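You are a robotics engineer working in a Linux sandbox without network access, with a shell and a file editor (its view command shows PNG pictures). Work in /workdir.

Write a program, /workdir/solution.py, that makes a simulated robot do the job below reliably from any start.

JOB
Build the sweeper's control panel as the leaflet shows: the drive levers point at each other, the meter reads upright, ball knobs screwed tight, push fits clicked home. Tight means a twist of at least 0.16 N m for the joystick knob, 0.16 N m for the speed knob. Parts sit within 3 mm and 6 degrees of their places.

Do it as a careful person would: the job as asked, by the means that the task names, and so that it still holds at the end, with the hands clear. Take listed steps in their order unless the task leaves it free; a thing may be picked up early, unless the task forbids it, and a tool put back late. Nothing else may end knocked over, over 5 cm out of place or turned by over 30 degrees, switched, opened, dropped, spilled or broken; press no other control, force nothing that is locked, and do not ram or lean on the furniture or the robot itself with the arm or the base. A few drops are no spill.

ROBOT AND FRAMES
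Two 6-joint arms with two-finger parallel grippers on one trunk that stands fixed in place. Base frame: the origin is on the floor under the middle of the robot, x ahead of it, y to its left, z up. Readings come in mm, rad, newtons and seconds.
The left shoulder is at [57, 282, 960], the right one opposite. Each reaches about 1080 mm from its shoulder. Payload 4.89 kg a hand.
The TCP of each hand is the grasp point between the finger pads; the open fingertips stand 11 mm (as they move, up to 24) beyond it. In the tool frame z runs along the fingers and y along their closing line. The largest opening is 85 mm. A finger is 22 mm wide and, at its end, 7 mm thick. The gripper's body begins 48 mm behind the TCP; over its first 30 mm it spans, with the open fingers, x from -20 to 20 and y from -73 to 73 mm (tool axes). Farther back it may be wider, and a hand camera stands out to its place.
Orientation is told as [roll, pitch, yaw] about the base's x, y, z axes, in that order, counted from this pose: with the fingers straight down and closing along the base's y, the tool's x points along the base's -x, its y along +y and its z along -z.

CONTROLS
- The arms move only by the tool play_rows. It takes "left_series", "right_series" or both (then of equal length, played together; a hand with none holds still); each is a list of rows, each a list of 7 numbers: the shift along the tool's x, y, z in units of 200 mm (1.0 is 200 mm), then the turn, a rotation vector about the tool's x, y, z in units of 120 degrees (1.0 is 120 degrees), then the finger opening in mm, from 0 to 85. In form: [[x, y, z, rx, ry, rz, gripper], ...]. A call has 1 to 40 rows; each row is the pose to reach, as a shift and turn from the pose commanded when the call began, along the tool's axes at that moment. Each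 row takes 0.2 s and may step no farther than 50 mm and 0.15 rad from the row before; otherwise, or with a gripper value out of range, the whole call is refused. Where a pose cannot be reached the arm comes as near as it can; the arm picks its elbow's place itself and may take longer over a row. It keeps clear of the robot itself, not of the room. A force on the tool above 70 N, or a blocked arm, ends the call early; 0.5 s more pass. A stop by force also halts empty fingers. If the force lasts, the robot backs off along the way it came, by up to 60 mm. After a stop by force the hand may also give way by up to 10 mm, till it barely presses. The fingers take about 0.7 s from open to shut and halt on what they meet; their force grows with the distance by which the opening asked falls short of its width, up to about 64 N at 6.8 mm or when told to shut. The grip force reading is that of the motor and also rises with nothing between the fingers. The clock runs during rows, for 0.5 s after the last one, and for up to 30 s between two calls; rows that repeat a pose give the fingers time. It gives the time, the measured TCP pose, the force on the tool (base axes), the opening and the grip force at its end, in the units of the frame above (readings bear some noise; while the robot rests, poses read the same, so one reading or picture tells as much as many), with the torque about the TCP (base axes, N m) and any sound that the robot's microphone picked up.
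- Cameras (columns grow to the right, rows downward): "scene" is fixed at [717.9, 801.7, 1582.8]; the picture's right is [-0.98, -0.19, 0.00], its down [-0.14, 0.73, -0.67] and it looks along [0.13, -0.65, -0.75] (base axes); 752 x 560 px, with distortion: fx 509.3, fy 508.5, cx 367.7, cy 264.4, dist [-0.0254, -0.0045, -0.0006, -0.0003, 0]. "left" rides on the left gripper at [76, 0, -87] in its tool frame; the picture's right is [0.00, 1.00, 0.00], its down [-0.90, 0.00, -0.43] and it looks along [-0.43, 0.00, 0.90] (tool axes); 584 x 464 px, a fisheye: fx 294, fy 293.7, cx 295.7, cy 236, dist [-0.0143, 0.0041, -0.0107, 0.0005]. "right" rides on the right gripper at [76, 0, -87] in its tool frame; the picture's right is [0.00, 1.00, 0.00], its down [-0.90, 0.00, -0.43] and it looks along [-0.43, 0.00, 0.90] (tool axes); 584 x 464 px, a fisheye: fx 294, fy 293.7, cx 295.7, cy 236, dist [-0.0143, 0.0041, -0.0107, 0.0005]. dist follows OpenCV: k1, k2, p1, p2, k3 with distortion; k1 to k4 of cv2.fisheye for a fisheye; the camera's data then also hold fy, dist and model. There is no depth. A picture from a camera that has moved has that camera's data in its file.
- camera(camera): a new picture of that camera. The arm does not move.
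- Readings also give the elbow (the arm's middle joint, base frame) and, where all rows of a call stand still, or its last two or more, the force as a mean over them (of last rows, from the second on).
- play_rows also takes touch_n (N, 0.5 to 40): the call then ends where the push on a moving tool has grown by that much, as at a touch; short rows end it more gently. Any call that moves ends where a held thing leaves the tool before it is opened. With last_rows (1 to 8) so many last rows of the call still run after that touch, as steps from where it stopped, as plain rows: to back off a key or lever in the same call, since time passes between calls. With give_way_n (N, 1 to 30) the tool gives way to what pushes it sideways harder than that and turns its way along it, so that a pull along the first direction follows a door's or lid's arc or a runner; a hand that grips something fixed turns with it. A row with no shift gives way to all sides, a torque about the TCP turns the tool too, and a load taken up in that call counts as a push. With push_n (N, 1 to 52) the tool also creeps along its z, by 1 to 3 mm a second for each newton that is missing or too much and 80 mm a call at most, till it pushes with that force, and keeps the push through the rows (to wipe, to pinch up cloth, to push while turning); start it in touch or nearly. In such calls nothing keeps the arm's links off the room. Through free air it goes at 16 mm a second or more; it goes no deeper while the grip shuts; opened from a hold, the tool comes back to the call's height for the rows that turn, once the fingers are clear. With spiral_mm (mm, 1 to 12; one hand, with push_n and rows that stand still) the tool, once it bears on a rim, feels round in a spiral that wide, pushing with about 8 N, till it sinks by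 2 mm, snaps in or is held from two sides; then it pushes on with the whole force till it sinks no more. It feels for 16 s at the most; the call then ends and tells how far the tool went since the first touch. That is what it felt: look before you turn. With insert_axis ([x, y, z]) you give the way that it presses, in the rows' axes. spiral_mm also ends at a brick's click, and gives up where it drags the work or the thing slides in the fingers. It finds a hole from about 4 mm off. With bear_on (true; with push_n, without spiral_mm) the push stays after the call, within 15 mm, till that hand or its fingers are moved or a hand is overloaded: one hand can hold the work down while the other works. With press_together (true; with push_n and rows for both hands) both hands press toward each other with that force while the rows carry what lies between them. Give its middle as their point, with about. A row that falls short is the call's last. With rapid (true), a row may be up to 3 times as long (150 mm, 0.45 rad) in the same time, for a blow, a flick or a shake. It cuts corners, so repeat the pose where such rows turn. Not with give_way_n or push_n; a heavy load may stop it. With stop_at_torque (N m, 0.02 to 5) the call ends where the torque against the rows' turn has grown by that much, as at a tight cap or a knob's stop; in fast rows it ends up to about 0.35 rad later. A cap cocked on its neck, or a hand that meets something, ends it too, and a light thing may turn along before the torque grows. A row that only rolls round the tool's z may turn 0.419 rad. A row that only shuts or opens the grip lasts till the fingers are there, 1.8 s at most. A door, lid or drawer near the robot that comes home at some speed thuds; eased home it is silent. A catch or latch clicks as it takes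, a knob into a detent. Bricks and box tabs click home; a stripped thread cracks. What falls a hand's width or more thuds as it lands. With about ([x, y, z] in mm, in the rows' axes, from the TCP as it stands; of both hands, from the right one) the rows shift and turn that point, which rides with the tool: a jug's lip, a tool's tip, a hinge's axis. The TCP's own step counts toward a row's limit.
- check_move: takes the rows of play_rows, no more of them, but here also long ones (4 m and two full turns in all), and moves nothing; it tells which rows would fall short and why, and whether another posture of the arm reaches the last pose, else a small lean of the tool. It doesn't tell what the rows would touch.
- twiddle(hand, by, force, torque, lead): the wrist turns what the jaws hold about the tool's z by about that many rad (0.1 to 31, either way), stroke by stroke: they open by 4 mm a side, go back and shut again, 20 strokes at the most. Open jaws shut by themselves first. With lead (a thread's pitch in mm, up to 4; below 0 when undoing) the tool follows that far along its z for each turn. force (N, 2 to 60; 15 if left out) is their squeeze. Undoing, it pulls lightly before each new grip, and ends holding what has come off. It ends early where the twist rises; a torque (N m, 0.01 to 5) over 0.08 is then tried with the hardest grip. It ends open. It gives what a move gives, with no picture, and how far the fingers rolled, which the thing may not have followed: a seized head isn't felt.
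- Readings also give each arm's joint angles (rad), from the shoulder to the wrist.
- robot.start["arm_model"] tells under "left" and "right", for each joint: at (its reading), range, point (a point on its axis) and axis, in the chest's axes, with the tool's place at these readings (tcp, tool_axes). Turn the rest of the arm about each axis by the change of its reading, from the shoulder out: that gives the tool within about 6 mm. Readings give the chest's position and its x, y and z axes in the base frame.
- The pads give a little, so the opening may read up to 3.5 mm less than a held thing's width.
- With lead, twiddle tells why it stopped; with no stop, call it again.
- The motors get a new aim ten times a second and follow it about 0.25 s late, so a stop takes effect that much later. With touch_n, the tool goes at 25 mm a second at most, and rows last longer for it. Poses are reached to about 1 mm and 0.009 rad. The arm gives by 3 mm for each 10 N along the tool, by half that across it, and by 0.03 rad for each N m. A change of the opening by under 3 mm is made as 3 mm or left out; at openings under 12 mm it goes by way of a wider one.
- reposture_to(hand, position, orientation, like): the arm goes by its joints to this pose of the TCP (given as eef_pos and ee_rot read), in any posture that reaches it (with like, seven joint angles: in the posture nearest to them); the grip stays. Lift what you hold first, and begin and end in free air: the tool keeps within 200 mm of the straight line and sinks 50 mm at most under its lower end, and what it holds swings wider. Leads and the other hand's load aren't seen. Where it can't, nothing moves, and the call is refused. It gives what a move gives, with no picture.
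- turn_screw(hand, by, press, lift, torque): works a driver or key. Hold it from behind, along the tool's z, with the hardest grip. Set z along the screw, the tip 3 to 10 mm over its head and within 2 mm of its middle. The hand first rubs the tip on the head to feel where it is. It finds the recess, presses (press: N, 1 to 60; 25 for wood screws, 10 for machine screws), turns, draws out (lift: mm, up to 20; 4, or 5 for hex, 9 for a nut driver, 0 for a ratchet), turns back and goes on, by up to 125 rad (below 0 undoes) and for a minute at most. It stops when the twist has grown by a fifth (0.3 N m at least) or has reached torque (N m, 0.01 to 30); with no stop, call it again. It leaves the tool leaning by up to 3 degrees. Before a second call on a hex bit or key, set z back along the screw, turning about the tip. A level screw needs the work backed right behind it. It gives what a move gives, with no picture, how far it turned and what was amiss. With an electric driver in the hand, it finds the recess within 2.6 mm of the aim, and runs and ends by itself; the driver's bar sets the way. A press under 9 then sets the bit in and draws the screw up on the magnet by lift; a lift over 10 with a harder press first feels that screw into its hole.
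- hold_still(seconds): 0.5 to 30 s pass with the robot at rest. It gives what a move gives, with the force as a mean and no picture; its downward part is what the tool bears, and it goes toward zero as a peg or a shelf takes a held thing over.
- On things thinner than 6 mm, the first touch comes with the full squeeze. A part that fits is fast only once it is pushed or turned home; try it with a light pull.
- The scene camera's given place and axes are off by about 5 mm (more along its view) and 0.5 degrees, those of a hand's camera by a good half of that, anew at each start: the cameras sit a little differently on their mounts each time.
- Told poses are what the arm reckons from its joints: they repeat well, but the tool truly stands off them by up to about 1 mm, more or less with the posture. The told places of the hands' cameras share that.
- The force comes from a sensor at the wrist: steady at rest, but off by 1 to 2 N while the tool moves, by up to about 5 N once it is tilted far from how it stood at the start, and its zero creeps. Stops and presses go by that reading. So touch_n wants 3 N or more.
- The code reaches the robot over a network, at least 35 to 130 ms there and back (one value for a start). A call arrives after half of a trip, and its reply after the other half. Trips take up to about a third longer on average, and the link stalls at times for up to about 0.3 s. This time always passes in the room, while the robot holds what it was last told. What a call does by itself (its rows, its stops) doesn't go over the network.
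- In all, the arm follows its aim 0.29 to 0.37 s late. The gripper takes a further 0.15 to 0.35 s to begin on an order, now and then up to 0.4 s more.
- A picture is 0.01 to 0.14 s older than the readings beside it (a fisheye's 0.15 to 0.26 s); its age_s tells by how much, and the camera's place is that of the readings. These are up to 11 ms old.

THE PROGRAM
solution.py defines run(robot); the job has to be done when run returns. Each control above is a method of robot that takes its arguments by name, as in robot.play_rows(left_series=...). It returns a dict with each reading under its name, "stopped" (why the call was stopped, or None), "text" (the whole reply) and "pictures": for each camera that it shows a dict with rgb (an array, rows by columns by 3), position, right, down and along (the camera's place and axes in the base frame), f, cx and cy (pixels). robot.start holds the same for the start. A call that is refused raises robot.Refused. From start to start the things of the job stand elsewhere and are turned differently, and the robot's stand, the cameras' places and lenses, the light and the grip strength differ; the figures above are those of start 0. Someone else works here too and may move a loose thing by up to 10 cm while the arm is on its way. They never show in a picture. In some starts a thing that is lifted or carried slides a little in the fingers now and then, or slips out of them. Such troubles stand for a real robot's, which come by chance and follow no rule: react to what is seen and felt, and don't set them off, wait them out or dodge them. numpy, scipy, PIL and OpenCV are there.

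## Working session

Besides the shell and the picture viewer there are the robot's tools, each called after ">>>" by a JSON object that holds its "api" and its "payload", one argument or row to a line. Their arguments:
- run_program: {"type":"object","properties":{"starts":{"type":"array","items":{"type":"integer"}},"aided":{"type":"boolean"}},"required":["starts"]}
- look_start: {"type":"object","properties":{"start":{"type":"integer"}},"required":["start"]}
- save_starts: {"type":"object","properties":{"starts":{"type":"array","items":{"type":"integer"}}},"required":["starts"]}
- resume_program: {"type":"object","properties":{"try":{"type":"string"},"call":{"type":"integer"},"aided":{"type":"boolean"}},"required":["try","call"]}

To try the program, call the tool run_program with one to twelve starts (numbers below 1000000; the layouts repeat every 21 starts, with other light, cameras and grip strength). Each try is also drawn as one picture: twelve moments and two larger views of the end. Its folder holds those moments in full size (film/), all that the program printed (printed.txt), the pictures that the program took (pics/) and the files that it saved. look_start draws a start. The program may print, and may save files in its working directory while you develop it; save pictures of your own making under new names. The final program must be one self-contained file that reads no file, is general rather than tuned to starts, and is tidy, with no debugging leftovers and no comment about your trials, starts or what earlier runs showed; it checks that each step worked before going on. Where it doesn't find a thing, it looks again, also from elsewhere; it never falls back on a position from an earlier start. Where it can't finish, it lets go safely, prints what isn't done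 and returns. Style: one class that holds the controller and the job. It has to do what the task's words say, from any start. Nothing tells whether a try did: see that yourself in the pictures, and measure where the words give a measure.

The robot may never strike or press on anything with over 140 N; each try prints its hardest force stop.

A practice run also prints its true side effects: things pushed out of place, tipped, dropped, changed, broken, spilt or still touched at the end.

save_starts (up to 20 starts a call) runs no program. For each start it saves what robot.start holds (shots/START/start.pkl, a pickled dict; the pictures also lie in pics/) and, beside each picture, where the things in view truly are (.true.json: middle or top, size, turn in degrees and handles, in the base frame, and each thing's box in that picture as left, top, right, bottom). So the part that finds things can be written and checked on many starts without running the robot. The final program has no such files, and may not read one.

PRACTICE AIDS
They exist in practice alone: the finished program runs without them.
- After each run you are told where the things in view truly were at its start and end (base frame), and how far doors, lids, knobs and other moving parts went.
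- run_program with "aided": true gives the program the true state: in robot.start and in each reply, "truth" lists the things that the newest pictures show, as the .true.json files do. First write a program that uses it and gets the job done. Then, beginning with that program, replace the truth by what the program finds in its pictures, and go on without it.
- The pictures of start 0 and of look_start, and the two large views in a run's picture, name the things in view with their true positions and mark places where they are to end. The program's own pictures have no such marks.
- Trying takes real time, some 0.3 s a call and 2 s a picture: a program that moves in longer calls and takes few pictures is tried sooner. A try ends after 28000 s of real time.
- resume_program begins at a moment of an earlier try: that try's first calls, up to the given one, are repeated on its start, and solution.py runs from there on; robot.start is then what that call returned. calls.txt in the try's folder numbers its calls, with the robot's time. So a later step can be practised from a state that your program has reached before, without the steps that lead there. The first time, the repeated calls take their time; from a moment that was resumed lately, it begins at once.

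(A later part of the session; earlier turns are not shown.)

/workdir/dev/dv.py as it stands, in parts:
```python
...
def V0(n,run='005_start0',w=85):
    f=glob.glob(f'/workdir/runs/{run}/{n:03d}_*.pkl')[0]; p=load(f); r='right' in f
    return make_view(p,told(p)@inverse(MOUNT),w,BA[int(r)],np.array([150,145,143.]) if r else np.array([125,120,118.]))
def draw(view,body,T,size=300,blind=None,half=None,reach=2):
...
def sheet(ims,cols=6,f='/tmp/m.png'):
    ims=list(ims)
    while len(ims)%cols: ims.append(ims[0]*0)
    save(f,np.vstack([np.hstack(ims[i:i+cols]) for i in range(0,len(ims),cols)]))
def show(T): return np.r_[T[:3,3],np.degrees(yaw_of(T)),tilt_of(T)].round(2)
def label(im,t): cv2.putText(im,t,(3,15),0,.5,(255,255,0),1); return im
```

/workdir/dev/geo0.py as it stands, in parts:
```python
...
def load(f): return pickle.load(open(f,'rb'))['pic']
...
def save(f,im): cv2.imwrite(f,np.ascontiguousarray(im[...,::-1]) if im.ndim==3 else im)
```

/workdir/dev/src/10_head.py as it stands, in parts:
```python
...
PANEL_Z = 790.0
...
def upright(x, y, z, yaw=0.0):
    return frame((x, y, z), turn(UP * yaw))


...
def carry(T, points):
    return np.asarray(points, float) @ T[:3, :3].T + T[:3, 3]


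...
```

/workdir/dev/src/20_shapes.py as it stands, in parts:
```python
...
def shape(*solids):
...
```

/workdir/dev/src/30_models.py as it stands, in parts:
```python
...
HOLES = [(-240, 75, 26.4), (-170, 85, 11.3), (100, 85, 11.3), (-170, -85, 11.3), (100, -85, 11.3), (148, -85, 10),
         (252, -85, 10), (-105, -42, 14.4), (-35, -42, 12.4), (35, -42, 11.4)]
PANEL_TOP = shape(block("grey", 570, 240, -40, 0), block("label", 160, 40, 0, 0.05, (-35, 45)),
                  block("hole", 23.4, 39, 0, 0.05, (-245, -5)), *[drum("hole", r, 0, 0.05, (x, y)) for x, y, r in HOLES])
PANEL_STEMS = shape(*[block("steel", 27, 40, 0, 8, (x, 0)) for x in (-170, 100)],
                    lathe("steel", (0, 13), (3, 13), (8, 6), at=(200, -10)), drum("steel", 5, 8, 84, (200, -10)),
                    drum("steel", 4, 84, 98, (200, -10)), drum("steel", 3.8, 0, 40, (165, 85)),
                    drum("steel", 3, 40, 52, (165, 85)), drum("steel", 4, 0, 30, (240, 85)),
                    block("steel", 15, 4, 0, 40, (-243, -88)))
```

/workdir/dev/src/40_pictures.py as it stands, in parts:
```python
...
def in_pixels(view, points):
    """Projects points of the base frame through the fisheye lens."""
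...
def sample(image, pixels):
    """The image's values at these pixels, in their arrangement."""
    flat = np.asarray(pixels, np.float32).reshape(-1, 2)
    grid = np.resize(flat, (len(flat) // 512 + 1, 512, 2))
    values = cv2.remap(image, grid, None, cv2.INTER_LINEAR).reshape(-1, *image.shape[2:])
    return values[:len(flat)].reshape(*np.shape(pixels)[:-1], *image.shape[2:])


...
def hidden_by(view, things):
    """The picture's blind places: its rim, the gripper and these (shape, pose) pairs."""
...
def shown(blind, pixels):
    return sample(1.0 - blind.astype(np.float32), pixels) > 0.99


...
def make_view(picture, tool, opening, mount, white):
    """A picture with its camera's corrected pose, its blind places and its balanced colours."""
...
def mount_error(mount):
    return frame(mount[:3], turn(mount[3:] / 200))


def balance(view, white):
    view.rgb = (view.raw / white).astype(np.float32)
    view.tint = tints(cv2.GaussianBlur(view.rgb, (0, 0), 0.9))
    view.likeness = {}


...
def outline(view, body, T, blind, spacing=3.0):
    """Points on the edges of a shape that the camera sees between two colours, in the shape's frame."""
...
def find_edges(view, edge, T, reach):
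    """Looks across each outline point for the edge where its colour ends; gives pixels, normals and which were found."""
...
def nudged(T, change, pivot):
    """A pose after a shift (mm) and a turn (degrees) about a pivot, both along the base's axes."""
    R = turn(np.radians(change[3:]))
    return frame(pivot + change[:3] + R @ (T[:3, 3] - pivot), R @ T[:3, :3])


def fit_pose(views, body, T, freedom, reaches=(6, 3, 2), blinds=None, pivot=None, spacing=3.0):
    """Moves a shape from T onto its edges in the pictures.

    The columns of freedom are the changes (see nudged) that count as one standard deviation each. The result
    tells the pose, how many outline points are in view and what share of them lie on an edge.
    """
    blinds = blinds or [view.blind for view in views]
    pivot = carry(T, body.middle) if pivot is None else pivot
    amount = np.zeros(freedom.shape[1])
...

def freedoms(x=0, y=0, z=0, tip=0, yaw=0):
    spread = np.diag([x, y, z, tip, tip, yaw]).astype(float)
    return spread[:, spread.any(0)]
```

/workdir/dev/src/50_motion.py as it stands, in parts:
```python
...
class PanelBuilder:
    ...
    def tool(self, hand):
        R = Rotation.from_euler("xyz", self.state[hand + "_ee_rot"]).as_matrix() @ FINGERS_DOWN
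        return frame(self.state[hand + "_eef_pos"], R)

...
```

```bash
cd /workdir; cat dev/src/50_motion.py dev/dv.py dev/build.py dev/h_survey.py
```

```text
class Trouble(Exception):
    """A step did not go as planned."""


class PanelBuilder:
    """The controller and the job."""

    def __init__(self, robot):
        self.robot = robot
        self.state = dict(robot.start)
        self.sounds = ""
        self.arms = {hand: self.read_arm(hand) for hand in HANDS}
        self.opening = {hand: 85.0 for hand in HANDS}
        self.mount = {hand: np.zeros(6) for hand in HANDS}
        self.white = {hand: None for hand in HANDS}
        self.panel = None
        self.parts = {}
        self.fixtures = {}
        self.held = {hand: None for hand in HANDS}

    # ------------------------------------------------------------ arm model

    def read_arm(self, hand):
        model = self.state["arm_model"][hand]
        chest = frame(self.state["chest position"], np.array(self.state["chest axes"]).T)
        point, tcp = carry(chest, model["point"]), carry(chest, model["tcp"])
        axis = np.array(model["axis"]) @ chest[:3, :3].T
        along = chest[:3, :3] @ np.array(model["tool_axes"][2])
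        hand_length = (tcp - point[5]) @ along
        wrist = tcp - hand_length * along
        links = [np.linalg.norm(np.cross(b - a, axis[1])) for a, b in ((point[1], point[3]), (point[3], point[4]))]
        return Record(base=point[0], offset=(wrist - point[0]) @ axis[1], span=sum(links), hand=hand_length,
                      knuckle=np.linalg.norm(wrist - point[5]), twist=model["range"][6][1])

    def posture(self, hand, p, along):
        """Where the wrist lies for a TCP and a direction of the fingers, and how much reach is left."""
        arm = self.arms[hand]
        wrist = p - arm.hand * along
        d = wrist - arm.base
        bearing = np.arctan2(d[1], d[0]) - np.arcsin(np.clip(arm.offset / np.hypot(d[0], d[1]), -1, 1))
        ahead = np.array([np.cos(bearing), np.sin(bearing), 0.0])
        across = np.array([-ahead[1], ahead[0], 0.0])
        out = unit(np.cross(along, across))
        knuckle = wrist - arm.knuckle * out
        spare = arm.span - np.hypot((knuckle - arm.base) @ ahead, knuckle[2] - arm.base[2])
        return Record(wrist=wrist, knuckle=knuckle, ahead=ahead, across=across, out=out,
                      side=np.cross(out, along), spare=spare)

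    def twist_and_spare(self, hand, T):
        """The last joint's angle at a pose, and the reach that is left there."""
        at = self.posture(hand, T[:3, 3], T[:3, 2])
        return np.arctan2(-T[:3, 0] @ at.side, -T[:3, 0] @ at.out), at.spare

    def reaches(self, hand, T, spare=2.0):
        twist, left = self.twist_and_spare(hand, T)
        return left >= spare and abs(twist) < self.arms[hand].twist - 0.06

    def pose_of(self, hand, p, along, twist, spare=None):
        """The tool pose with this last joint's angle; with spare, leant outward until that much reach is left."""
        along = unit(along)
        at = self.posture(hand, p, along)
        for _ in range(0 if spare is None else 60):
            if at.spare >= spare or along @ at.ahead > 0.9:
                break
            along = turn(-at.across * np.radians(np.clip((spare - at.spare) / 4, 0.3, 3))) @ along
            at = self.posture(hand, p, along)
        x = -np.cos(twist) * at.out - np.sin(twist) * at.side
        return frame(p, np.column_stack([x, np.cross(along, x), along]))

    # ------------------------------------------------------------ motion

    def tool(self, hand):
        R = Rotation.from_euler("xyz", self.state[hand + "_ee_rot"]).as_matrix() @ FINGERS_DOWN
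        return frame(self.state[hand + "_eef_pos"], R)

    def width(self, hand):
        return self.state[hand + "_gripper_width"]

    def force(self, hand):
        return np.array(self.state[hand + "_ft_force"])

    def call(self, control, **arguments):
        reply = getattr(self.robot, control)(**arguments)
        self.state.update(reply)
        self.sounds += " ".join(line for line in reply["text"].splitlines() if line.startswith("sound")) + " "
        return reply

    def play(self, hand, poses, opening=None, **options):
        """Plays one row for each pose; returns why the call was stopped, or None."""
        if opening is not None:
            self.opening[hand] = float(np.clip(opening, 0, 85))
        back = inverse(self.tool(hand))
        steps = [back @ T for T in poses]
        rows = [[*map(float, S[:3, 3] / 200), *map(float, rotvec_of(S) / np.radians(120)), self.opening[hand]]
                for S in steps]
        return self.call("play_rows", **{hand + "_series": rows}, **options)["stopped"]

    @staticmethod
    def line(A, B, step=40.0):
        """Poses from A (left out) to B, a row apart."""
        distance, angle = gap(A, B)
        count = max(1, int(np.ceil(max(distance / step, angle / 7.5))))
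        spin = rotvec_of(inverse(A) @ B)
        return [frame(A[:3, 3] + (B[:3, 3] - A[:3, 3]) * s, A[:3, :3] @ turn(spin * s))
                for s in np.arange(1, count + 1) / count]

    def sweep(self, hand, A, B, step=40.0, spare=None):
        """Like line, but the last joint turns within its range."""
        twists = [self.twist_and_spare(hand, T)[0] for T in (A, B)]
        count = len(self.line(A, B, step))
        while True:
            path = [self.pose_of(hand, A[:3, 3] * (1 - s) + B[:3, 3] * s, A[:3, 2] * (1 - s) + B[:3, 2] * s,
                                 twists[0] * (1 - s) + twists[1] * s, spare)
                    for s in np.linspace(0, 1, count + 1)]
            worst = max(gap(a, b)[1] for a, b in zip(path, path[1:]))
            if worst <= 7.5:
                return path
            count = int(np.ceil(count * worst / 7.4))

    def follow(self, hand, path, opening=None, rest=1):
        """Moves through free air along the poses, and makes sure that the last one is reached."""
        rows, last = [], self.tool(hand)
        for T in path:
            rows += self.line(last, T, 45.0)
            last = T
        while rows:
            here, count = self.tool(hand), 1
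            while count < min(len(rows), 36) and gap(here, rows[count])[1] < 165:
                count += 1
            chunk, rows = rows[:count], rows[count:]
            stopped = self.play(hand, self.line(here, chunk[0], 48.0) + chunk[1:] + chunk[-1:] * (0 if rows else rest),
                                opening)
            distance, angle = gap(self.tool(hand), chunk[-1])
            if stopped or distance > 15 or angle > 5:
                raise Trouble(f"the {hand} arm did not get through: {stopped or 'it fell short'}")

    def settle(self, hand, T, within=0.7):
        """Takes out what is left of a move's error."""
        for _ in range(2):
            distance, angle = gap(self.tool(hand), T)
            if distance < within and angle < 0.35:
                return
            self.follow(hand, [T])

    def grip(self, hand, opening, rows=3):
        return self.play(hand, [self.tool(hand)] * rows, opening)

import sys,pickle,glob,time; sys.path.insert(0,'/workdir')
from solution import *
from geo0 import save,load,loadpng,rays
np.set_printoptions(precision=2,suppress=True,linewidth=200)
BA=np.array([[-0.24,0.14,1.26,-0.16,0.06,-0.46],[-0.9,-0.19,1.73,0.35,-0.01,-0.34]])
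_st=pickle.load(open('/workdir/shots/0/start.pkl','rb'))
def told(p): return frame(p['position'],np.column_stack([p['right'],p['down'],p['along']]))
MOUNT=inverse(PanelBuilder(Record(start=_st)).tool('left'))@told(_st['pictures']['left'])
def V0(n,run='005_start0',w=85):
    f=glob.glob(f'/workdir/runs/{run}/{n:03d}_*.pkl')[0]; p=load(f); r='right' in f
    return make_view(p,told(p)@inverse(MOUNT),w,BA[int(r)],np.array([150,145,143.]) if r else np.array([125,120,118.]))
def draw(view,body,T,size=300,blind=None,half=None,reach=2):
    c=in_pixels(view,carry(T,body.middle)); px=in_pixels(view,carry(T,body.points))
    h=half or max(np.abs(px-c).max()*1.15,15); k=size/(2*h)
    M=np.array([[-k,0,k*c[0]+size/2],[0,-k,k*c[1]+size/2]])
    im=cv2.warpAffine((255*np.clip(view.rgb*.6,0,1)**.6).astype(np.uint8),M,(size,size),flags=cv2.INTER_CUBIC)
    e=outline(view,body,T,view.blind if blind is None else blind)
    if len(e.points):
        t,n,ok=find_edges(view,e,T,reach)
        for q,o in zip(in_pixels(view,carry(T,e.points)),ok): cv2.circle(im,tuple(np.round((M@[*q,1])*4).astype(int)),4,(0,255,0) if o else (255,0,255),-1,shift=2)
    return im
def sheet(ims,cols=6,f='/tmp/m.png'):
    ims=list(ims)
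    while len(ims)%cols: ims.append(ims[0]*0)
    save(f,np.vstack([np.hstack(ims[i:i+cols]) for i in range(0,len(ims),cols)]))
def show(T): return np.r_[T[:3,3],np.degrees(yaw_of(T)),tilt_of(T)].round(2)
def label(im,t): cv2.putText(im,t,(3,15),0,.5,(255,255,0),1); return im
import sys,glob
src=''.join(open(f).read() for f in sorted(glob.glob('/workdir/dev/src/*.py')))
for a in sys.argv[1:]: src+='\n\n'+open('/workdir/dev/'+a).read()
open('/workdir/solution.py','w').write(src)
compile(src,'solution.py','exec')
import pickle
def run(robot):
    b=PanelBuilder(robot); out=[]
    def go(h,T): b.follow(h,b.sweep(h,b.tool(h),T,spare=4))
    def v(h,T):
        go(h,T); r=robot.camera(camera=h)
        out.append(dict(hand=h,pic=r['pictures'][h],tool=b.tool(h),width=b.width(h),truth=r.get('truth')))
    go('right',tool_at([600,-450,1050]))
    v('left',tool_at([830,150,950]))
    v('left',tool_at([830,150,950],-100))
    v('left',tool_at([830,150,950],90))
    v('left',tool_at([980,440,1020],0,20))
    v('left',tool_at([850,430,990]))
    v('left',tool_at([740,400,920]))
    go('left',tool_at([600,450,1050]))
    v('right',tool_at([830,-150,950]))
    v('right',tool_at([830,-150,950],100))
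    v('right',tool_at([830,-150,950],-90))
    v('right',tool_at([980,-230,1000],0,30))
    v('right',tool_at([940,-430,930],0,5))
    v('right',tool_at([820,-500,920]))
    v('right',tool_at([740,-380,920]))
    pickle.dump(dict(start={k:v for k,v in robot.start.items()},views=out),open('data.pkl','wb'))
```

View /workdir/start0/pics/000_scene.png

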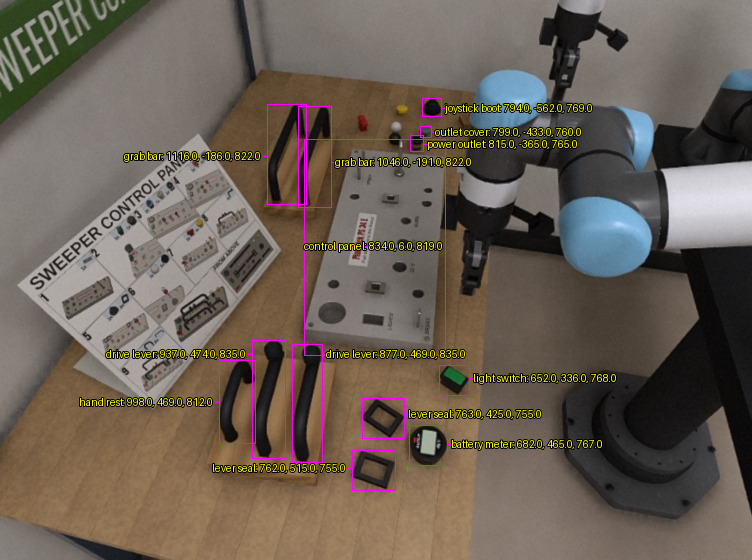

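```bash
cd /workdir; cat dev/t6.py dev/geo0.py; ls runs runs/008_start21 runs/005_start0 | head -120; python -c "
import pickle
d=pickle.load(open('runs/008_start21/data.pkl','rb'))
print(d['start'].keys()); print(d['start']['text'])
for t in d['views'][0]['truth']: print(t)
"
```

```text
from dv import *
items=[('light',(652,336,750,-116),(9,10,11)),('meter',(647,424,750,-88),(10,11,12)),('seal',(763,425,750,-114),(8,9,13)),('horn',(646,-353,750,-73),(21,22,28)),
('lock',(647,-415,750,-86),(21,22,28)),('outlet',(815,-365,750,0),(24,21,27)),('key',(678,-514,754,-70),(21,22,29)),('cover',(799,-433,750,0),(24,27,29)),('boot',(794,-562,750,0),(23,27,29)),
('speed',(882,-435,750,0),(24,25,26)),('joystick',(875,-375,750,0),(24,25,26)),('brake',(975,-420,750,-60),(24,25,26)),('broom',(878,-521,750,0),(23,25,26))]
ims=[]
for k,p,ns in items:
    T=upright(*p[:3],np.radians(p[3])); vs=[V0(n) for n in ns]; t=time.time()
    r=fit_pose(vs,SHAPES[k],T,freedoms(10,10,0.01,0,10),(14,8,4,2) if k=='brake' else (5,3,2))
    print(k,show(r.pose),r.seen,round(r.support,2),round(time.time()-t,2))
    ims+=[draw(v,SHAPES[k],r.pose) for v in vs]
sheet(ims)
for n,w in((22,85.1),(24,55),(26,25.3)):
    v=V0(n,'006_start0',w); im=plane=None
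    u,z=np.meshgrid(np.arange(-25,25,.125),np.arange(-30,30,.125))
    P=carry(v.tool,np.stack([u,0*u+w/2,z],-1)); im=(255*np.clip(sample(v.rgb,in_pixels(v,P))*.9,0,1)**.5).astype(np.uint8)
    for a in (-11,0,11):
        for b in range(-30,30,5): cv2.drawMarker(im,((a+25)*8,(b+30)*8),(255,0,0) if b==0 else (0,255,255),0,7)
    ims.append(im)
sheet(ims[-3:],3,'/tmp/m2.png')
import numpy as np, cv2, pickle, json
def KD(pic):
    return np.array([[pic['f'],0,pic['cx']],[0,pic['fy'],pic['cy']],[0,0,1.]]), np.array(pic['dist'],float)
def camR(pic): return np.array([pic['right'],pic['down'],pic['along']],float).T
def rays(pic,uv):
    K,D=KD(pic); uv=np.array(uv,float).reshape(-1,1,2)
    if pic['model']=='fisheye': n=cv2.fisheye.undistortPoints(uv,K,D)
    else: n=cv2.undistortPoints(uv,K,D)
    n=np.c_[n.reshape(-1,2),np.ones(len(n))]
    d=n@camR(pic).T
    return d/np.linalg.norm(d,axis=1)[:,None]
def proj(pic,P):
    P=np.array(P,float); sh=P.shape[:-1]
    c=(P.reshape(-1,3)-np.array(pic['position']))@camR(pic)
    D=pic['dist']
    if pic['model']=='fisheye':
        r=np.hypot(c[:,0],c[:,1])+1e-9; th=np.arctan2(r,c[:,2]); t2=th*th
        td=th*(1+t2*(D[0]+t2*(D[1]+t2*(D[2]+t2*D[3]))))
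        x=c[:,0]/r*td; y=c[:,1]/r*td
    else:
        a=c[:,0]/c[:,2]; b=c[:,1]/c[:,2]; r2=a*a+b*b
        k=1+r2*(D[0]+r2*(D[1]+r2*D[4]))
        x=a*k+2*D[2]*a*b+D[3]*(r2+2*a*a); y=b*k+D[2]*(r2+2*b*b)+2*D[3]*a*b
    return np.stack([x*pic['f']+pic['cx'],y*pic['fy']+pic['cy']],-1).reshape(*sh,2)
def tri(obs):
    A=np.zeros((3,3)); b=np.zeros(3)
    for pic,uv in obs:
        d=rays(pic,uv)[0]; M=np.eye(3)-np.outer(d,d); A+=M; b+=M@np.array(pic['position'])
    return np.linalg.solve(A,b)
def onz(pic,uv,z):
    d=rays(pic,uv); o=np.array(pic['position'])
    return o+d*((z-o[2])/d[:,2])[:,None]
def plane(pic,o,ex,ey,w,h,res):
    u,v=np.meshgrid((np.arange(int(w/res))+.5)*res,(np.arange(int(h/res))+.5)*res)
    P=np.array(o,float)+u[...,None]*np.array(ex)+v[...,None]*np.array(ey)
    m=proj(pic,P).astype(np.float32)
    return cv2.remap(pic['rgb'],m[...,0],m[...,1],cv2.INTER_CUBIC)
def load(f): return pickle.load(open(f,'rb'))['pic']
def loadpng(f):
    d=json.load(open(f[:-4]+'.json')); d['rgb']=cv2.imread(f)[...,::-1].copy(); return d
def save(f,im): cv2.imwrite(f,np.ascontiguousarray(im[...,::-1]) if im.ndim==3 else im)
runs:
003_start0
004_start0
005_start0
006_start0
008_start21
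008_start22
008_start23
008_start24
008_start25
008_start26
008_start27
008_start28
008_start29
008_start30
008_start31
008_start32

runs/005_start0:
001_left.pkl
002_left.pkl
003_left.pkl
004_left.pkl
005_left.pkl
006_left.pkl
007_left.pkl
008_left.pkl
009_left.pkl
010_left.pkl
011_left.pkl
012_left.pkl
013_left.pkl
014_left.pkl
015_left.pkl
016_right.pkl
017_right.pkl
018_right.pkl
019_right.pkl
020_right.pkl
021_right.pkl
022_right.pkl
023_right.pkl
024_right.pkl
025_right.pkl
026_right.pkl
027_right.pkl
028_right.pkl
029_right.pkl
030_right.pkl
calls.txt
film
film.png
pics
printed.txt
solution.py

runs/008_start21:
calls.txt
data.pkl
film
film.png
pics
printed.txt
solution.py
dict_keys(['stopped', 'text', 'time', 'left_eef_pos', 'left_ee_rot', 'left_ft_force', 'left_ft_torque', 'left_gripper_width', 'left_grip_force', 'left_joint angles', 'left_elbow', 'right_eef_pos', 'right_ee_rot', 'right_ft_force', 'right_ft_torque', 'right_gripper_width', 'right_grip_force', 'right_joint angles', 'right_elbow', 'chest position', 'chest axes', 'truth', 'pictures', 'arm_model'])
time: 0.0
left_eef_pos: [580.0, 258.3, 1042.6]
left_ee_rot: [0.0, -0.002, 0.0]
left_ft_force: [0.0, 0.0, 0.0]
left_ft_torque: [0.0, 0.0, 0.0]
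left_gripper_width: 85.1
left_grip_force: 0.0
left_joint angles: [0.052, 0.112, 0.0, 1.71, 1.826, 1.571, 0.052]
left_elbow: [107.0, 410.1, 1381.9]
right_eef_pos: [620.8, -275.9, 1089.9]
right_ee_rot: [0.0, 0.0, 0.0]
right_ft_force: [0.0, 0.0, 0.0]
right_ft_torque: [0.0, 0.0, 0.0]
right_gripper_width: 85.1
right_grip_force: 0.0
right_joint angles: [0.017, 0.175, 0.0, 1.515, 1.691, 1.571, 0.019]
right_elbow: [134.1, -412.1, 1379.0]
chest position: [0.0, 0.0, 960.0]
chest axes: [[1.0, -0.0002, 0.0], [0.0002, 1.0, 0.0], [0.0, 0.0, 1.0]]
{'name': 'control panel', 'centre': [834.0, 6.0, 819.0], 'size': [570.0, 240.0, 138.0], 'yaw': -87.0, 'tilt': 0, 'foot_top_z': [750.0, 888.0]}
{'name': 'drive lever', 'centre': [877.0, 469.0, 835.0], 'size': [144.0, 29.0, 162.0], 'yaw': -85.0, 'tilt': 2, 'foot_top_z': [752.0, 919.0]}
{'name': 'lever seal', 'centre': [762.0, 515.0, 755.0], 'size': [42.0, 58.0, 11.0], 'yaw': -98.0, 'tilt': 0, 'foot_top_z': [750.0, 761.0]}
{'name': 'drive lever', 'centre': [937.0, 474.0, 835.0], 'size': [144.0, 29.0, 162.0], 'yaw': -85.0, 'tilt': 2, 'foot_top_z': [752.0, 919.0]}
{'name': 'lever seal', 'centre': [763.0, 425.0, 755.0], 'size': [42.0, 58.0, 11.0], 'yaw': -114.0, 'tilt': 0, 'foot_top_z': [750.0, 761.0]}
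{'name': 'joystick boot', 'centre': [794.0, -563.0, 769.0], 'size': [54.0, 54.0, 38.0], 'yaw': -81.0, 'tilt': 0, 'foot_top_z': [750.0, 788.0]}
{'name': 'grab bar', 'centre': [1116.0, -186.0, 822.0], 'size': [299.0, 22.0, 132.0], 'yaw': -86.0, 'tilt': 0, 'foot_top_z': [756.0, 888.0]}
{'name': 'grab bar', 'centre': [1046.0, -191.0, 822.0], 'size': [299.0, 22.0, 132.0], 'yaw': -86.0, 'tilt': 0, 'foot_top_z': [756.0, 888.0]}
{'name': 'hand rest', 'centre': [998.0, 469.0, 812.0], 'size': [130.0, 19.0, 113.0], 'yaw': -85.0, 'tilt': 0, 'foot_top_z': [756.0, 869.0]}
{'name': 'battery meter', 'centre': [682.0, 465.0, 767.0], 'size': [59.0, 59.0, 34.0], 'yaw': -88.0, 'tilt': 0, 'foot_top_z': [750.0, 784.0]}
{'name': 'light switch', 'centre': [652.0, 336.0, 768.0], 'size': [27.0, 45.0, 36.0], 'yaw': -116.0, 'tilt': 0, 'foot_top_z': [750.0, 786.0]}
{'name': 'horn button', 'centre': [646.0, -353.0, 766.0], 'size': [29.0, 29.0, 33.0], 'yaw': -73.0, 'tilt': 0, 'foot_top_z': [750.0, 783.0]}
{'name': 'key switch', 'centre': [647.0, -415.0, 766.0], 'size': [32.0, 32.0, 32.0], 'yaw': -86.0, 'tilt': 0, 'foot_top_z': [750.0, 782.0]}
{'name': 'ignition key', 'centre': [678.0, -514.0, 775.0], 'size': [24.0, 8.0, 42.0], 'yaw': -70.0, 'tilt': 4, 'foot_top_z': [754.0, 796.0]}
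{'name': 'power outlet', 'centre': [814.0, -365.0, 765.0], 'size': [35.0, 35.0, 31.0], 'yaw': -91.0, 'tilt': 0, 'foot_top_z': [750.0, 781.0]}
{'name': 'outlet cover', 'centre': [798.0, -433.0, 760.0], 'size': [31.0, 31.0, 20.0], 'yaw': -66.0, 'tilt': 0, 'foot_top_z': [750.0, 770.0]}
```

```bash
cd /workdir; python - <<'E'
s=open('dev/src/40_pictures.py').read()
a=s.index('def fit_pose'); b=s.index('def freedoms')
new='''def fit_edges(views, body, place, count, reaches, blinds, spacing):
    """Finds the values for which a shape's outline lies on the pictures' edges.

    place(values) gives the shape's pose and sets the views' poses; each value's standard deviation is 1. The
    result tells the pose, how many outline points are in view and what share of them lie on an edge.
    """
    values = np.zeros(count)
    result = Record(pose=place(values), values=values, seen=0, support=0.0, spread=np.eye(count))
    for reach in reaches:
        edges = [outline(view, body, result.pose, blind, spacing) for view, blind in zip(views, blinds)]
        found = [(view, edge.points, *find_edges(view, edge, result.pose, reach))
                 for view, edge in zip(views, edges) if len(edge.points)]
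        if not found:
            break

        def misfit(trial):
            T = place(trial)
            return np.concatenate([((in_pixels(view, carry(T, points[ok])) - target[ok]) * normal[ok]).sum(1)
                                   for view, points, target, normal, ok in found])

        error = misfit(values)
        slope = np.column_stack([(misfit(values + d) - error) * 100 for d in np.eye(count) / 100])
        for width in (reach, reach / 2, reach / 3, 0.7):
            weight = 0.4 / (1 + (error / width) ** 2) ** 2
            spread = np.linalg.inv(slope.T @ (slope * weight[:, None]) + np.eye(count))
            values = values - spread @ (slope.T @ (weight * error) + values)
            error = misfit(values)
        seen = sum(len(edge.points) for edge in edges)
        result = Record(pose=place(values), values=values, seen=seen, spread=spread,
                        support=np.exp(-0.5 * (error / 0.9) ** 2).sum() / seen)
    return result


def fit_pose(views, body, T, freedom, reaches=(6, 3, 2), blinds=None, pivot=None, spacing=3.0):
    """Moves a shape from T onto its edges; the columns of freedom are the likely changes (see nudged)."""
    pivot = carry(T, body.middle) if pivot is None else pivot
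    return fit_edges(views, body, lambda values: nudged(T, freedom @ values, pivot), freedom.shape[1], reaches,
                     blinds or [view.blind for view in views], spacing)


def fit_mount(views, T):
    """Finds the panel's pose, and with it how the camera truly sits on the hand."""
    def place(values):
        for view in views:
            view.pose = view.told @ mount_error(2 * values[3:])
        return nudged(T, freedoms(10, 10, yaw=3) @ values[:3], T[:3, 3])

    blinds = [hidden_by(view, [(PANEL_STEMS, T)]) for view in views]
    fit = fit_edges(views, PANEL_TOP, place, 9, (10, 6, 3, 2), blinds, 5.0)
    return fit, 2 * fit.values[3:]


'''
s=s[:a]+new+s[b:]
s+='''

def flat_grid(z, low, high, step):
    """Points of a level plane between two corners; rows run along y."""
    x, y = np.meshgrid(np.arange(low[0], high[0], step), np.arange(low[1], high[1], step), indexing="ij")
    return np.stack([x, y, np.full(x.shape, z)], -1)


def spot_panel(view):
    """The panel's rough pose, from the pattern of its dark holes."""
    step = 2.5
    grid = flat_grid(PANEL_Z, (450, -500), (1200, 500), step)
    pixels = in_pixels(view, grid)
    seen, light = shown(view.blind, pixels).astype(np.float32), sample(view.tint[..., 0], pixels)
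    wide, narrow = (cv2.GaussianBlur(light * seen, (0, 0), size / step)
                    / (cv2.GaussianBlur(seen, (0, 0), size / step) + 1e-3) for size in (18, 5))
    spots, best = np.clip(wide - narrow, -0.3, 0.3) * seen, (-np.inf, None)
    for yaw in np.radians(np.arange(-135, -45, 1.0)):
        holes = carry(upright(0, 0, 0, yaw), [(x, y, 0) for x, y, _ in HOLES])[:, :2] / step
        score = sum(np.roll(spots, -np.round(hole).astype(int), (0, 1)) for hole in holes)
        if score.max() > best[0]:
            best = score.max(), upright(*grid.reshape(-1, 3)[score.argmax()], yaw)
    return best[1]


def panel_colour(view, T):
    """The colour that the grey panel has in a picture."""
    pixels = in_pixels(view, carry(T, flat_grid(0, (-270, -110), (270, 110), 8).reshape(-1, 3)))
    return np.median(sample(view.raw, pixels)[shown(view.blind, pixels)], axis=0)
'''
open('dev/src/40_pictures.py','w').write(s)
E
python dev/build.py
cat > dev/t7.py <<'E'
from dv import *
out={}
for n in range(21,33):
    d=pickle.load(open(f'/workdir/runs/008_start{n}/data.pkl','rb')); V=d['views']
    tr=[t for t in V[0]['truth'] if t['name']=='control panel'][0]
    out[n]={}
    for h,idx in (('left',(0,1,2)),('right',(6,7,8))):
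        t=time.time()
        vs=[make_view(V[i]['pic'],V[i]['tool'],85,np.zeros(6),np.full(3,128.)) for i in idx]
        T=spot_panel(vs[0]); w=panel_colour(vs[0],T)
        for v in vs: balance(v,panel_colour(v,T))
        f,m=fit_mount(vs,T)
        print(n,h,tr['centre'][:2],tr['yaw'],show(T)[[0,1,3]],show(f.pose)[[0,1,3]],f.seen,round(f.support,2),m,np.sqrt(np.diag(f.spread))[3:]*2,round(time.time()-t,1))
        out[n][h]=(m,w,f.pose)
pickle.dump(out,open('/workdir/dev/cal008.pkl','wb'))
sheet([draw(v,PANEL_TOP,f.pose,700,half=290) for v in vs],3)
E
cd dev; python t7.py
```

```text
21 left [834.0, 6.0] -87.0 [837.5   5.  -88. ] [836.24   6.44 -86.52] 1115 0.93 [-2.16 -0.08  2.91 -0.61  1.19  1.73] [0.78 0.47 0.17 0.33 0.82 1.67] 0.4
21 right [834.0, 6.0] -87.0 [837.5  -2.5 -87. ] [834.35   5.72 -86.91] 861 0.91 [ 0.17  0.44  2.66  0.22 -0.43 -0.02] [0.77 0.48 0.19 0.33 0.81 1.67] 0.4
22 left [820.0, 31.0] -89.0 [820.  35. -91.] [819.69  32.25 -89.29] 1167 0.92 [-0.95 -0.2  -5.37 -0.52 -0.06  0.55] [0.79 0.47 0.18 0.31 0.81 1.66] 0.2
22 right [820.0, 31.0] -89.0 [822.5  27.5 -92. ] [820.86  31.48 -89.55] 798 0.96 [ 0.45  1.82 -2.75  0.79 -0.71  0.21] [0.78 0.51 0.19 0.34 0.79 1.66] 0.2
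23 left [856.0, 31.0] -89.0 [852.5  35.  -86. ] [857.29  32.31 -88.44] 1110 0.95 [ 1.23  3.24 -7.31  0.1   0.27 -0.58] [0.79 0.46 0.17 0.3  0.81 1.66] 0.2
23 right [856.0, 31.0] -89.0 [857.5  35.  -91. ] [855.85  31.72 -88.58] 810 0.95 [ 0.6  -0.16  4.69 -0.22 -0.13 -0.05] [0.77 0.47 0.18 0.32 0.81 1.65] 0.2
24 left [808.0, 22.0] -85.0 [807.5  22.5 -87. ] [808.42  23.06 -85.1 ] 1187 0.92 [-0.03  0.24  3.02 -0.87  0.19  0.51] [0.76 0.43 0.17 0.3  0.82 1.66] 0.4
24 right [808.0, 22.0] -85.0 [802.5  17.5 -87. ] [808.01  20.42 -85.07] 818 0.97 [-0.85  1.82  2.57 -1.02 -0.04  0.33] [0.77 0.46 0.17 0.31 0.81 1.66] 0.3
25 left [794.0, 19.0] -83.0 [795.  20. -86.] [794.88  20.53 -83.23] 1171 0.95 [ 2.46 -0.09 -4.02 -0.22  0.42 -0.41] [0.77 0.42 0.18 0.29 0.8  1.65] 0.3
25 right [794.0, 19.0] -83.0 [792.5  12.5 -85. ] [792.83  18.31 -82.99] 812 0.95 [ 1.91 -0.18 -0.34 -0.12  0.14 -0.54] [0.8  0.47 0.18 0.32 0.81 1.66] 0.2
26 left [811.0, 25.0] -89.0 [807.5  22.5 -92. ] [811.04  24.75 -89.05] 1181 0.93 [ 0.8   2.29  1.55 -0.07  0.19  0.46] [0.76 0.43 0.17 0.29 0.81 1.67] 0.2
26 right [811.0, 25.0] -89.0 [812.5  20.  -91. ] [812.42  24.91 -89.07] 809 0.95 [ 0.89  0.98 -0.76 -0.2  -0.93 -0.41] [0.79 0.49 0.19 0.33 0.81 1.66] 0.2
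27 left [802.0, 24.0] -85.0 [802.5  27.5 -87. ] [800.89  24.87 -85.13] 1203 0.93 [-1.39  0.64  3.    0.3  -0.78  0.71] [0.76 0.42 0.17 0.29 0.81 1.65] 0.2
27 right [802.0, 24.0] -85.0 [805.   22.5 -86. ] [801.86  23.92 -84.61] 820 0.97 [ 1.79 -1.12 -9.53  0.56 -0.65 -0.8 ] [0.82 0.48 0.18 0.32 0.8  1.64] 0.2
28 left [805.0, 6.0] -82.0 [805.    7.5 -83. ] [806.73   6.58 -81.6 ] 1121 0.95 [-0.62  2.18  3.58 -0.7   1.03  1.08] [0.73 0.43 0.18 0.3  0.81 1.66] 0.2
28 right [805.0, 6.0] -82.0 [815.   -2.5 -83. ] [805.22   4.86 -81.79] 849 0.97 [ 1.21 -2.75 -5.34 -0.29 -0.46 -0.31] [0.81 0.47 0.17 0.32 0.8  1.64] 0.2
29 left [848.0, 13.0] -87.0 [845.  15. -87.] [849.26  11.81 -86.7 ] 1099 0.94 [ 1.26  0.94 -5.98  0.77 -0.02 -0.39] [0.8  0.48 0.18 0.32 0.81 1.66] 0.2
29 right [848.0, 13.0] -87.0 [847.5  10.  -88. ] [848.98  12.87 -87.12] 852 0.96 [-0.57  1.94 -7.19  0.82 -0.09  0.44] [0.78 0.51 0.18 0.33 0.79 1.65] 0.2
30 left [824.0, -15.0] -87.0 [825.   -7.5 -89. ] [824.56 -14.08 -86.85] 1074 0.92 [-0.73 -0.39 -2.76  0.19 -0.14  0.59] [0.8  0.5  0.18 0.34 0.81 1.65] 0.2
30 right [824.0, -15.0] -87.0 [827.5 -17.5 -89. ] [823.66 -14.95 -86.71] 937 0.96 [ 1.07 -1.46 -4.94  0.61  0.17  0.05] [0.79 0.45 0.17 0.3  0.79 1.66] 0.3
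31 left [850.0, 28.0] -89.0 [845.   32.5 -88. ] [850.2   27.43 -88.67] 1110 0.93 [-1.3   0.25 -8.44 -0.21  0.08  0.8 ] [0.81 0.49 0.17 0.32 0.81 1.66] 0.3
31 right [850.0, 28.0] -89.0 [855.   22.5 -90. ] [850.27  27.71 -88.78] 806 0.96 [-0.73 -1.97  1.31  0.6   0.38  0.96] [0.77 0.48 0.18 0.32 0.79 1.65] 0.3
32 left [794.0, -24.0] -79.0 [790. -20. -82.] [793.38 -24.   -79.01] 1025 0.95 [-0.23  2.3   1.8   0.34 -0.78  0.35] [0.74 0.47 0.2  0.33 0.8  1.66] 0.3
32 right [794.0, -24.0] -79.0 [795. -25. -81.] [792.55 -23.97 -78.65] 935 0.96 [ 1.21 -0.41 -1.75 -0.61 -0.02  0.09] [0.78 0.44 0.17 0.3  0.8  1.66] 0.3
```

```bash
cd /workdir/dev; cat > t8.py <<'E'
from dv import *
ims=[]
for n in (8,13,14,15,29,30,25,26):
    v=V0(n); print(n,v.tool[:3,3],v.tool[:3,2])
    ims.append(label(np.ascontiguousarray(v.raw[::-1,::-1]),str(n)))
sheet(ims,3)
E
python t8.py
```

```text
8 [760.36 430.21 979.72] [ 0.  0. -1.]
13 [719.93 464.53 880.77] [ 0.77 -0.   -0.64]
14 [799.63 465.07 900.48] [ 0.77 -0.   -0.64]
15 [ 929.82  465.39 1000.13] [ 0.17 -0.   -0.99]
29 [ 620.49 -510.57  830.01] [ 0.87  0.   -0.5 ]
30 [ 999.04 -248.15  979.62] [ 0.57 -0.   -0.82]
25 [ 959.56 -428.08  850.24] [ 0.08 -0.   -1.  ]
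26 [ 899.22 -427.86  860.33] [ 0.71  0.   -0.71]
```

View /tmp/m.png

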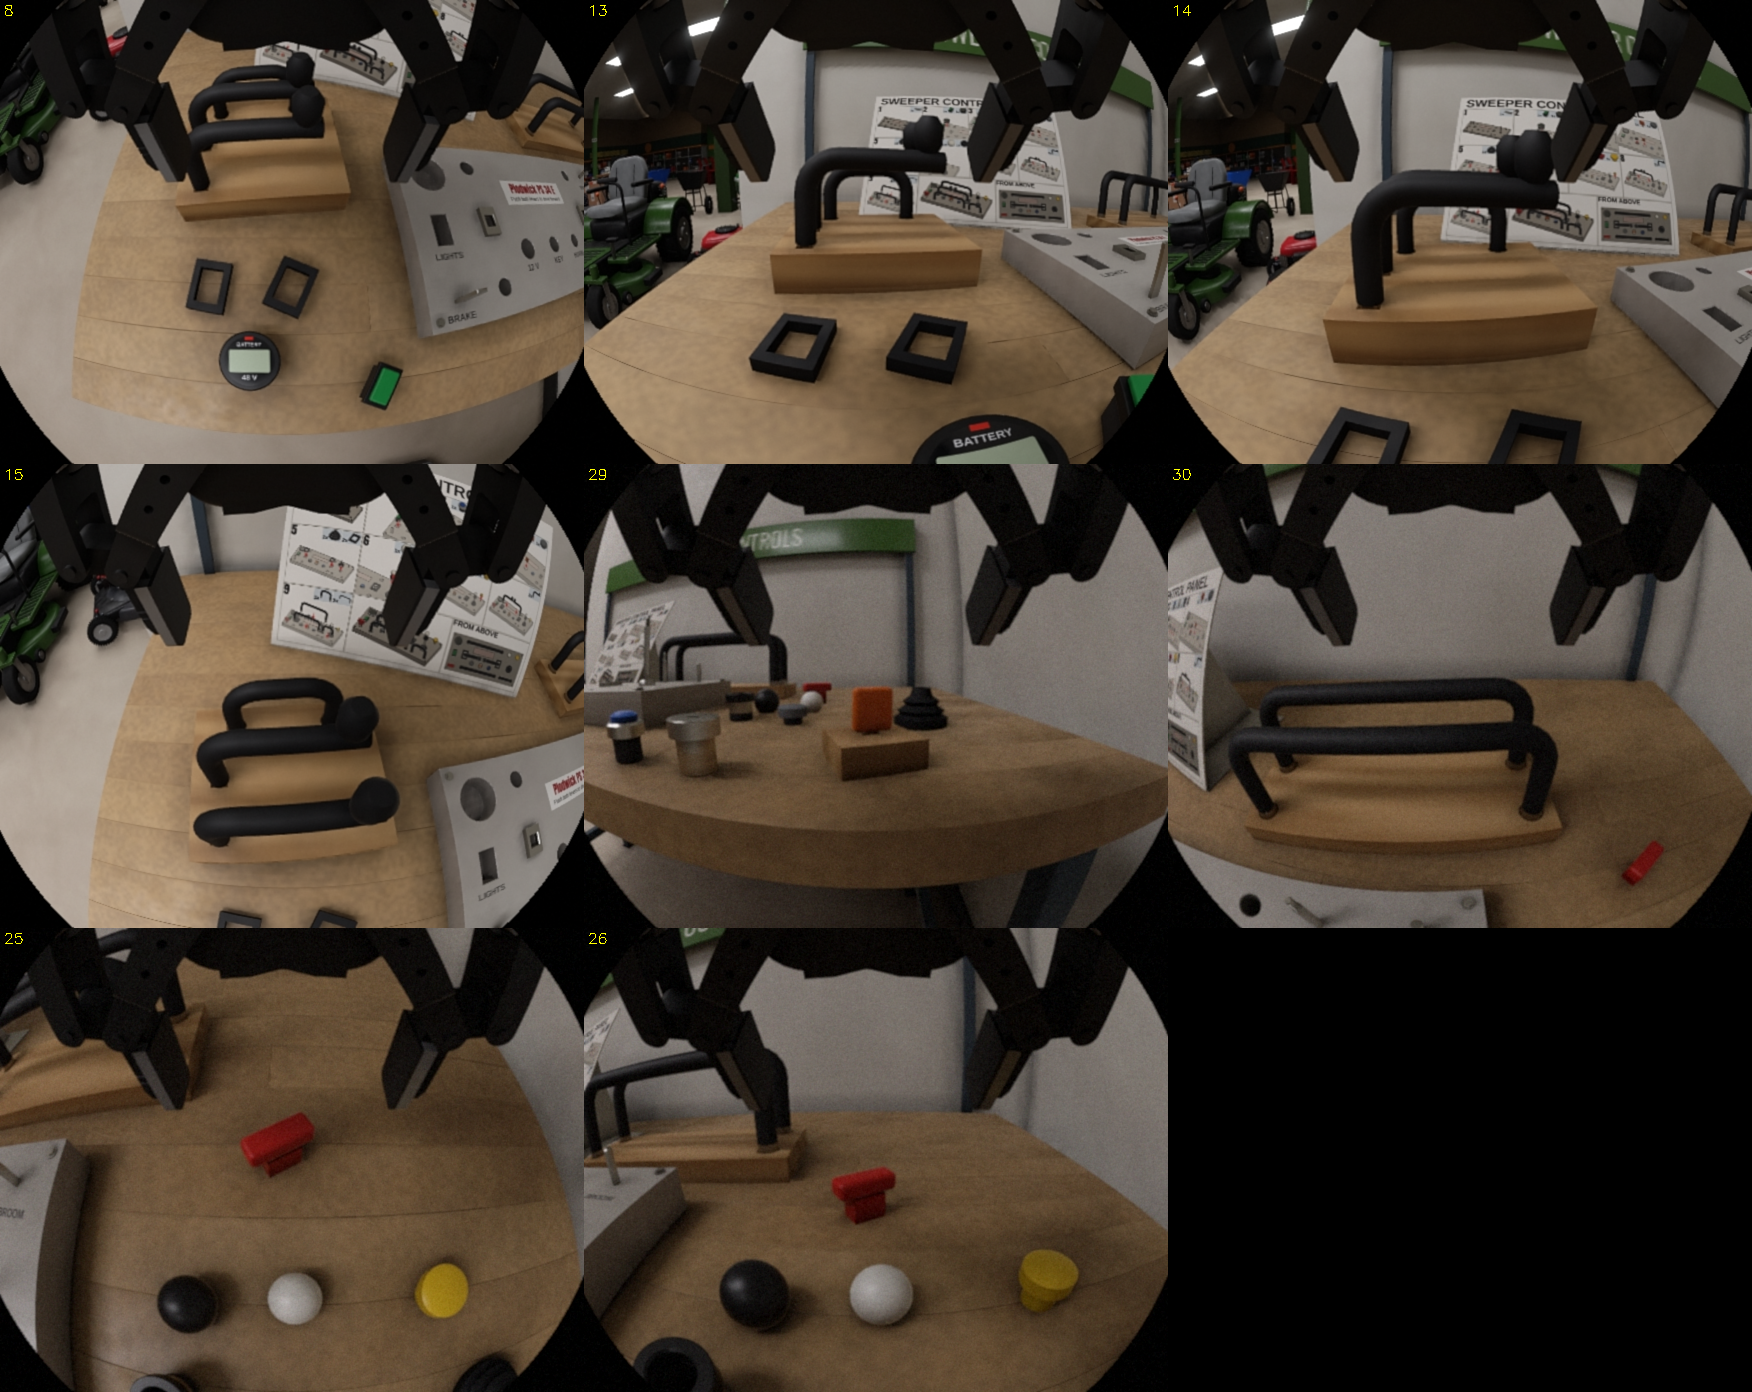

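```bash
cd /workdir/dev; cat >> dv.py <<'E'

def sidev(v,T,x0,x1,z0,z1,k=4,step=10,gain=1.0):
    u,z=np.meshgrid(np.arange(x0,x1,1/k),np.arange(z1,z0,-1/k))
    im=(255*np.clip(sample(v.rgb,in_pixels(v,carry(T,np.stack([u,0*u,z],-1))))*gain,0,1)**.5).astype(np.uint8)
    im=np.ascontiguousarray(im)
    for a in range(int(np.ceil(x0/step))*step,int(x1),step):
        for b in range(int(np.ceil(z0/step))*step,int(z1),step):
            cv2.drawMarker(im,(int((a-x0)*k),int((z1-b)*k)),(255,0,0) if a%50==0 and b%50==0 else (0,255,255),0,5 if a%50==0 and b%50==0 else 2)
    return im
E
cat > t8.py <<'E'
from dv import *
L=upright(877,469,750,np.radians(-85)); R=upright(998,469,750,np.radians(-85)); B=upright(1046,-191,750,np.radians(-86))
a=np.hstack([sidev(V0(14),L,-100,100,20,180),sidev(V0(15),R,-100,100,20,180)])
b=sidev(V0(30),B,-200,200,20,160)
save('/tmp/m.png',np.vstack([a,b]))
E
python t8.py
```

```text
(no output)
```

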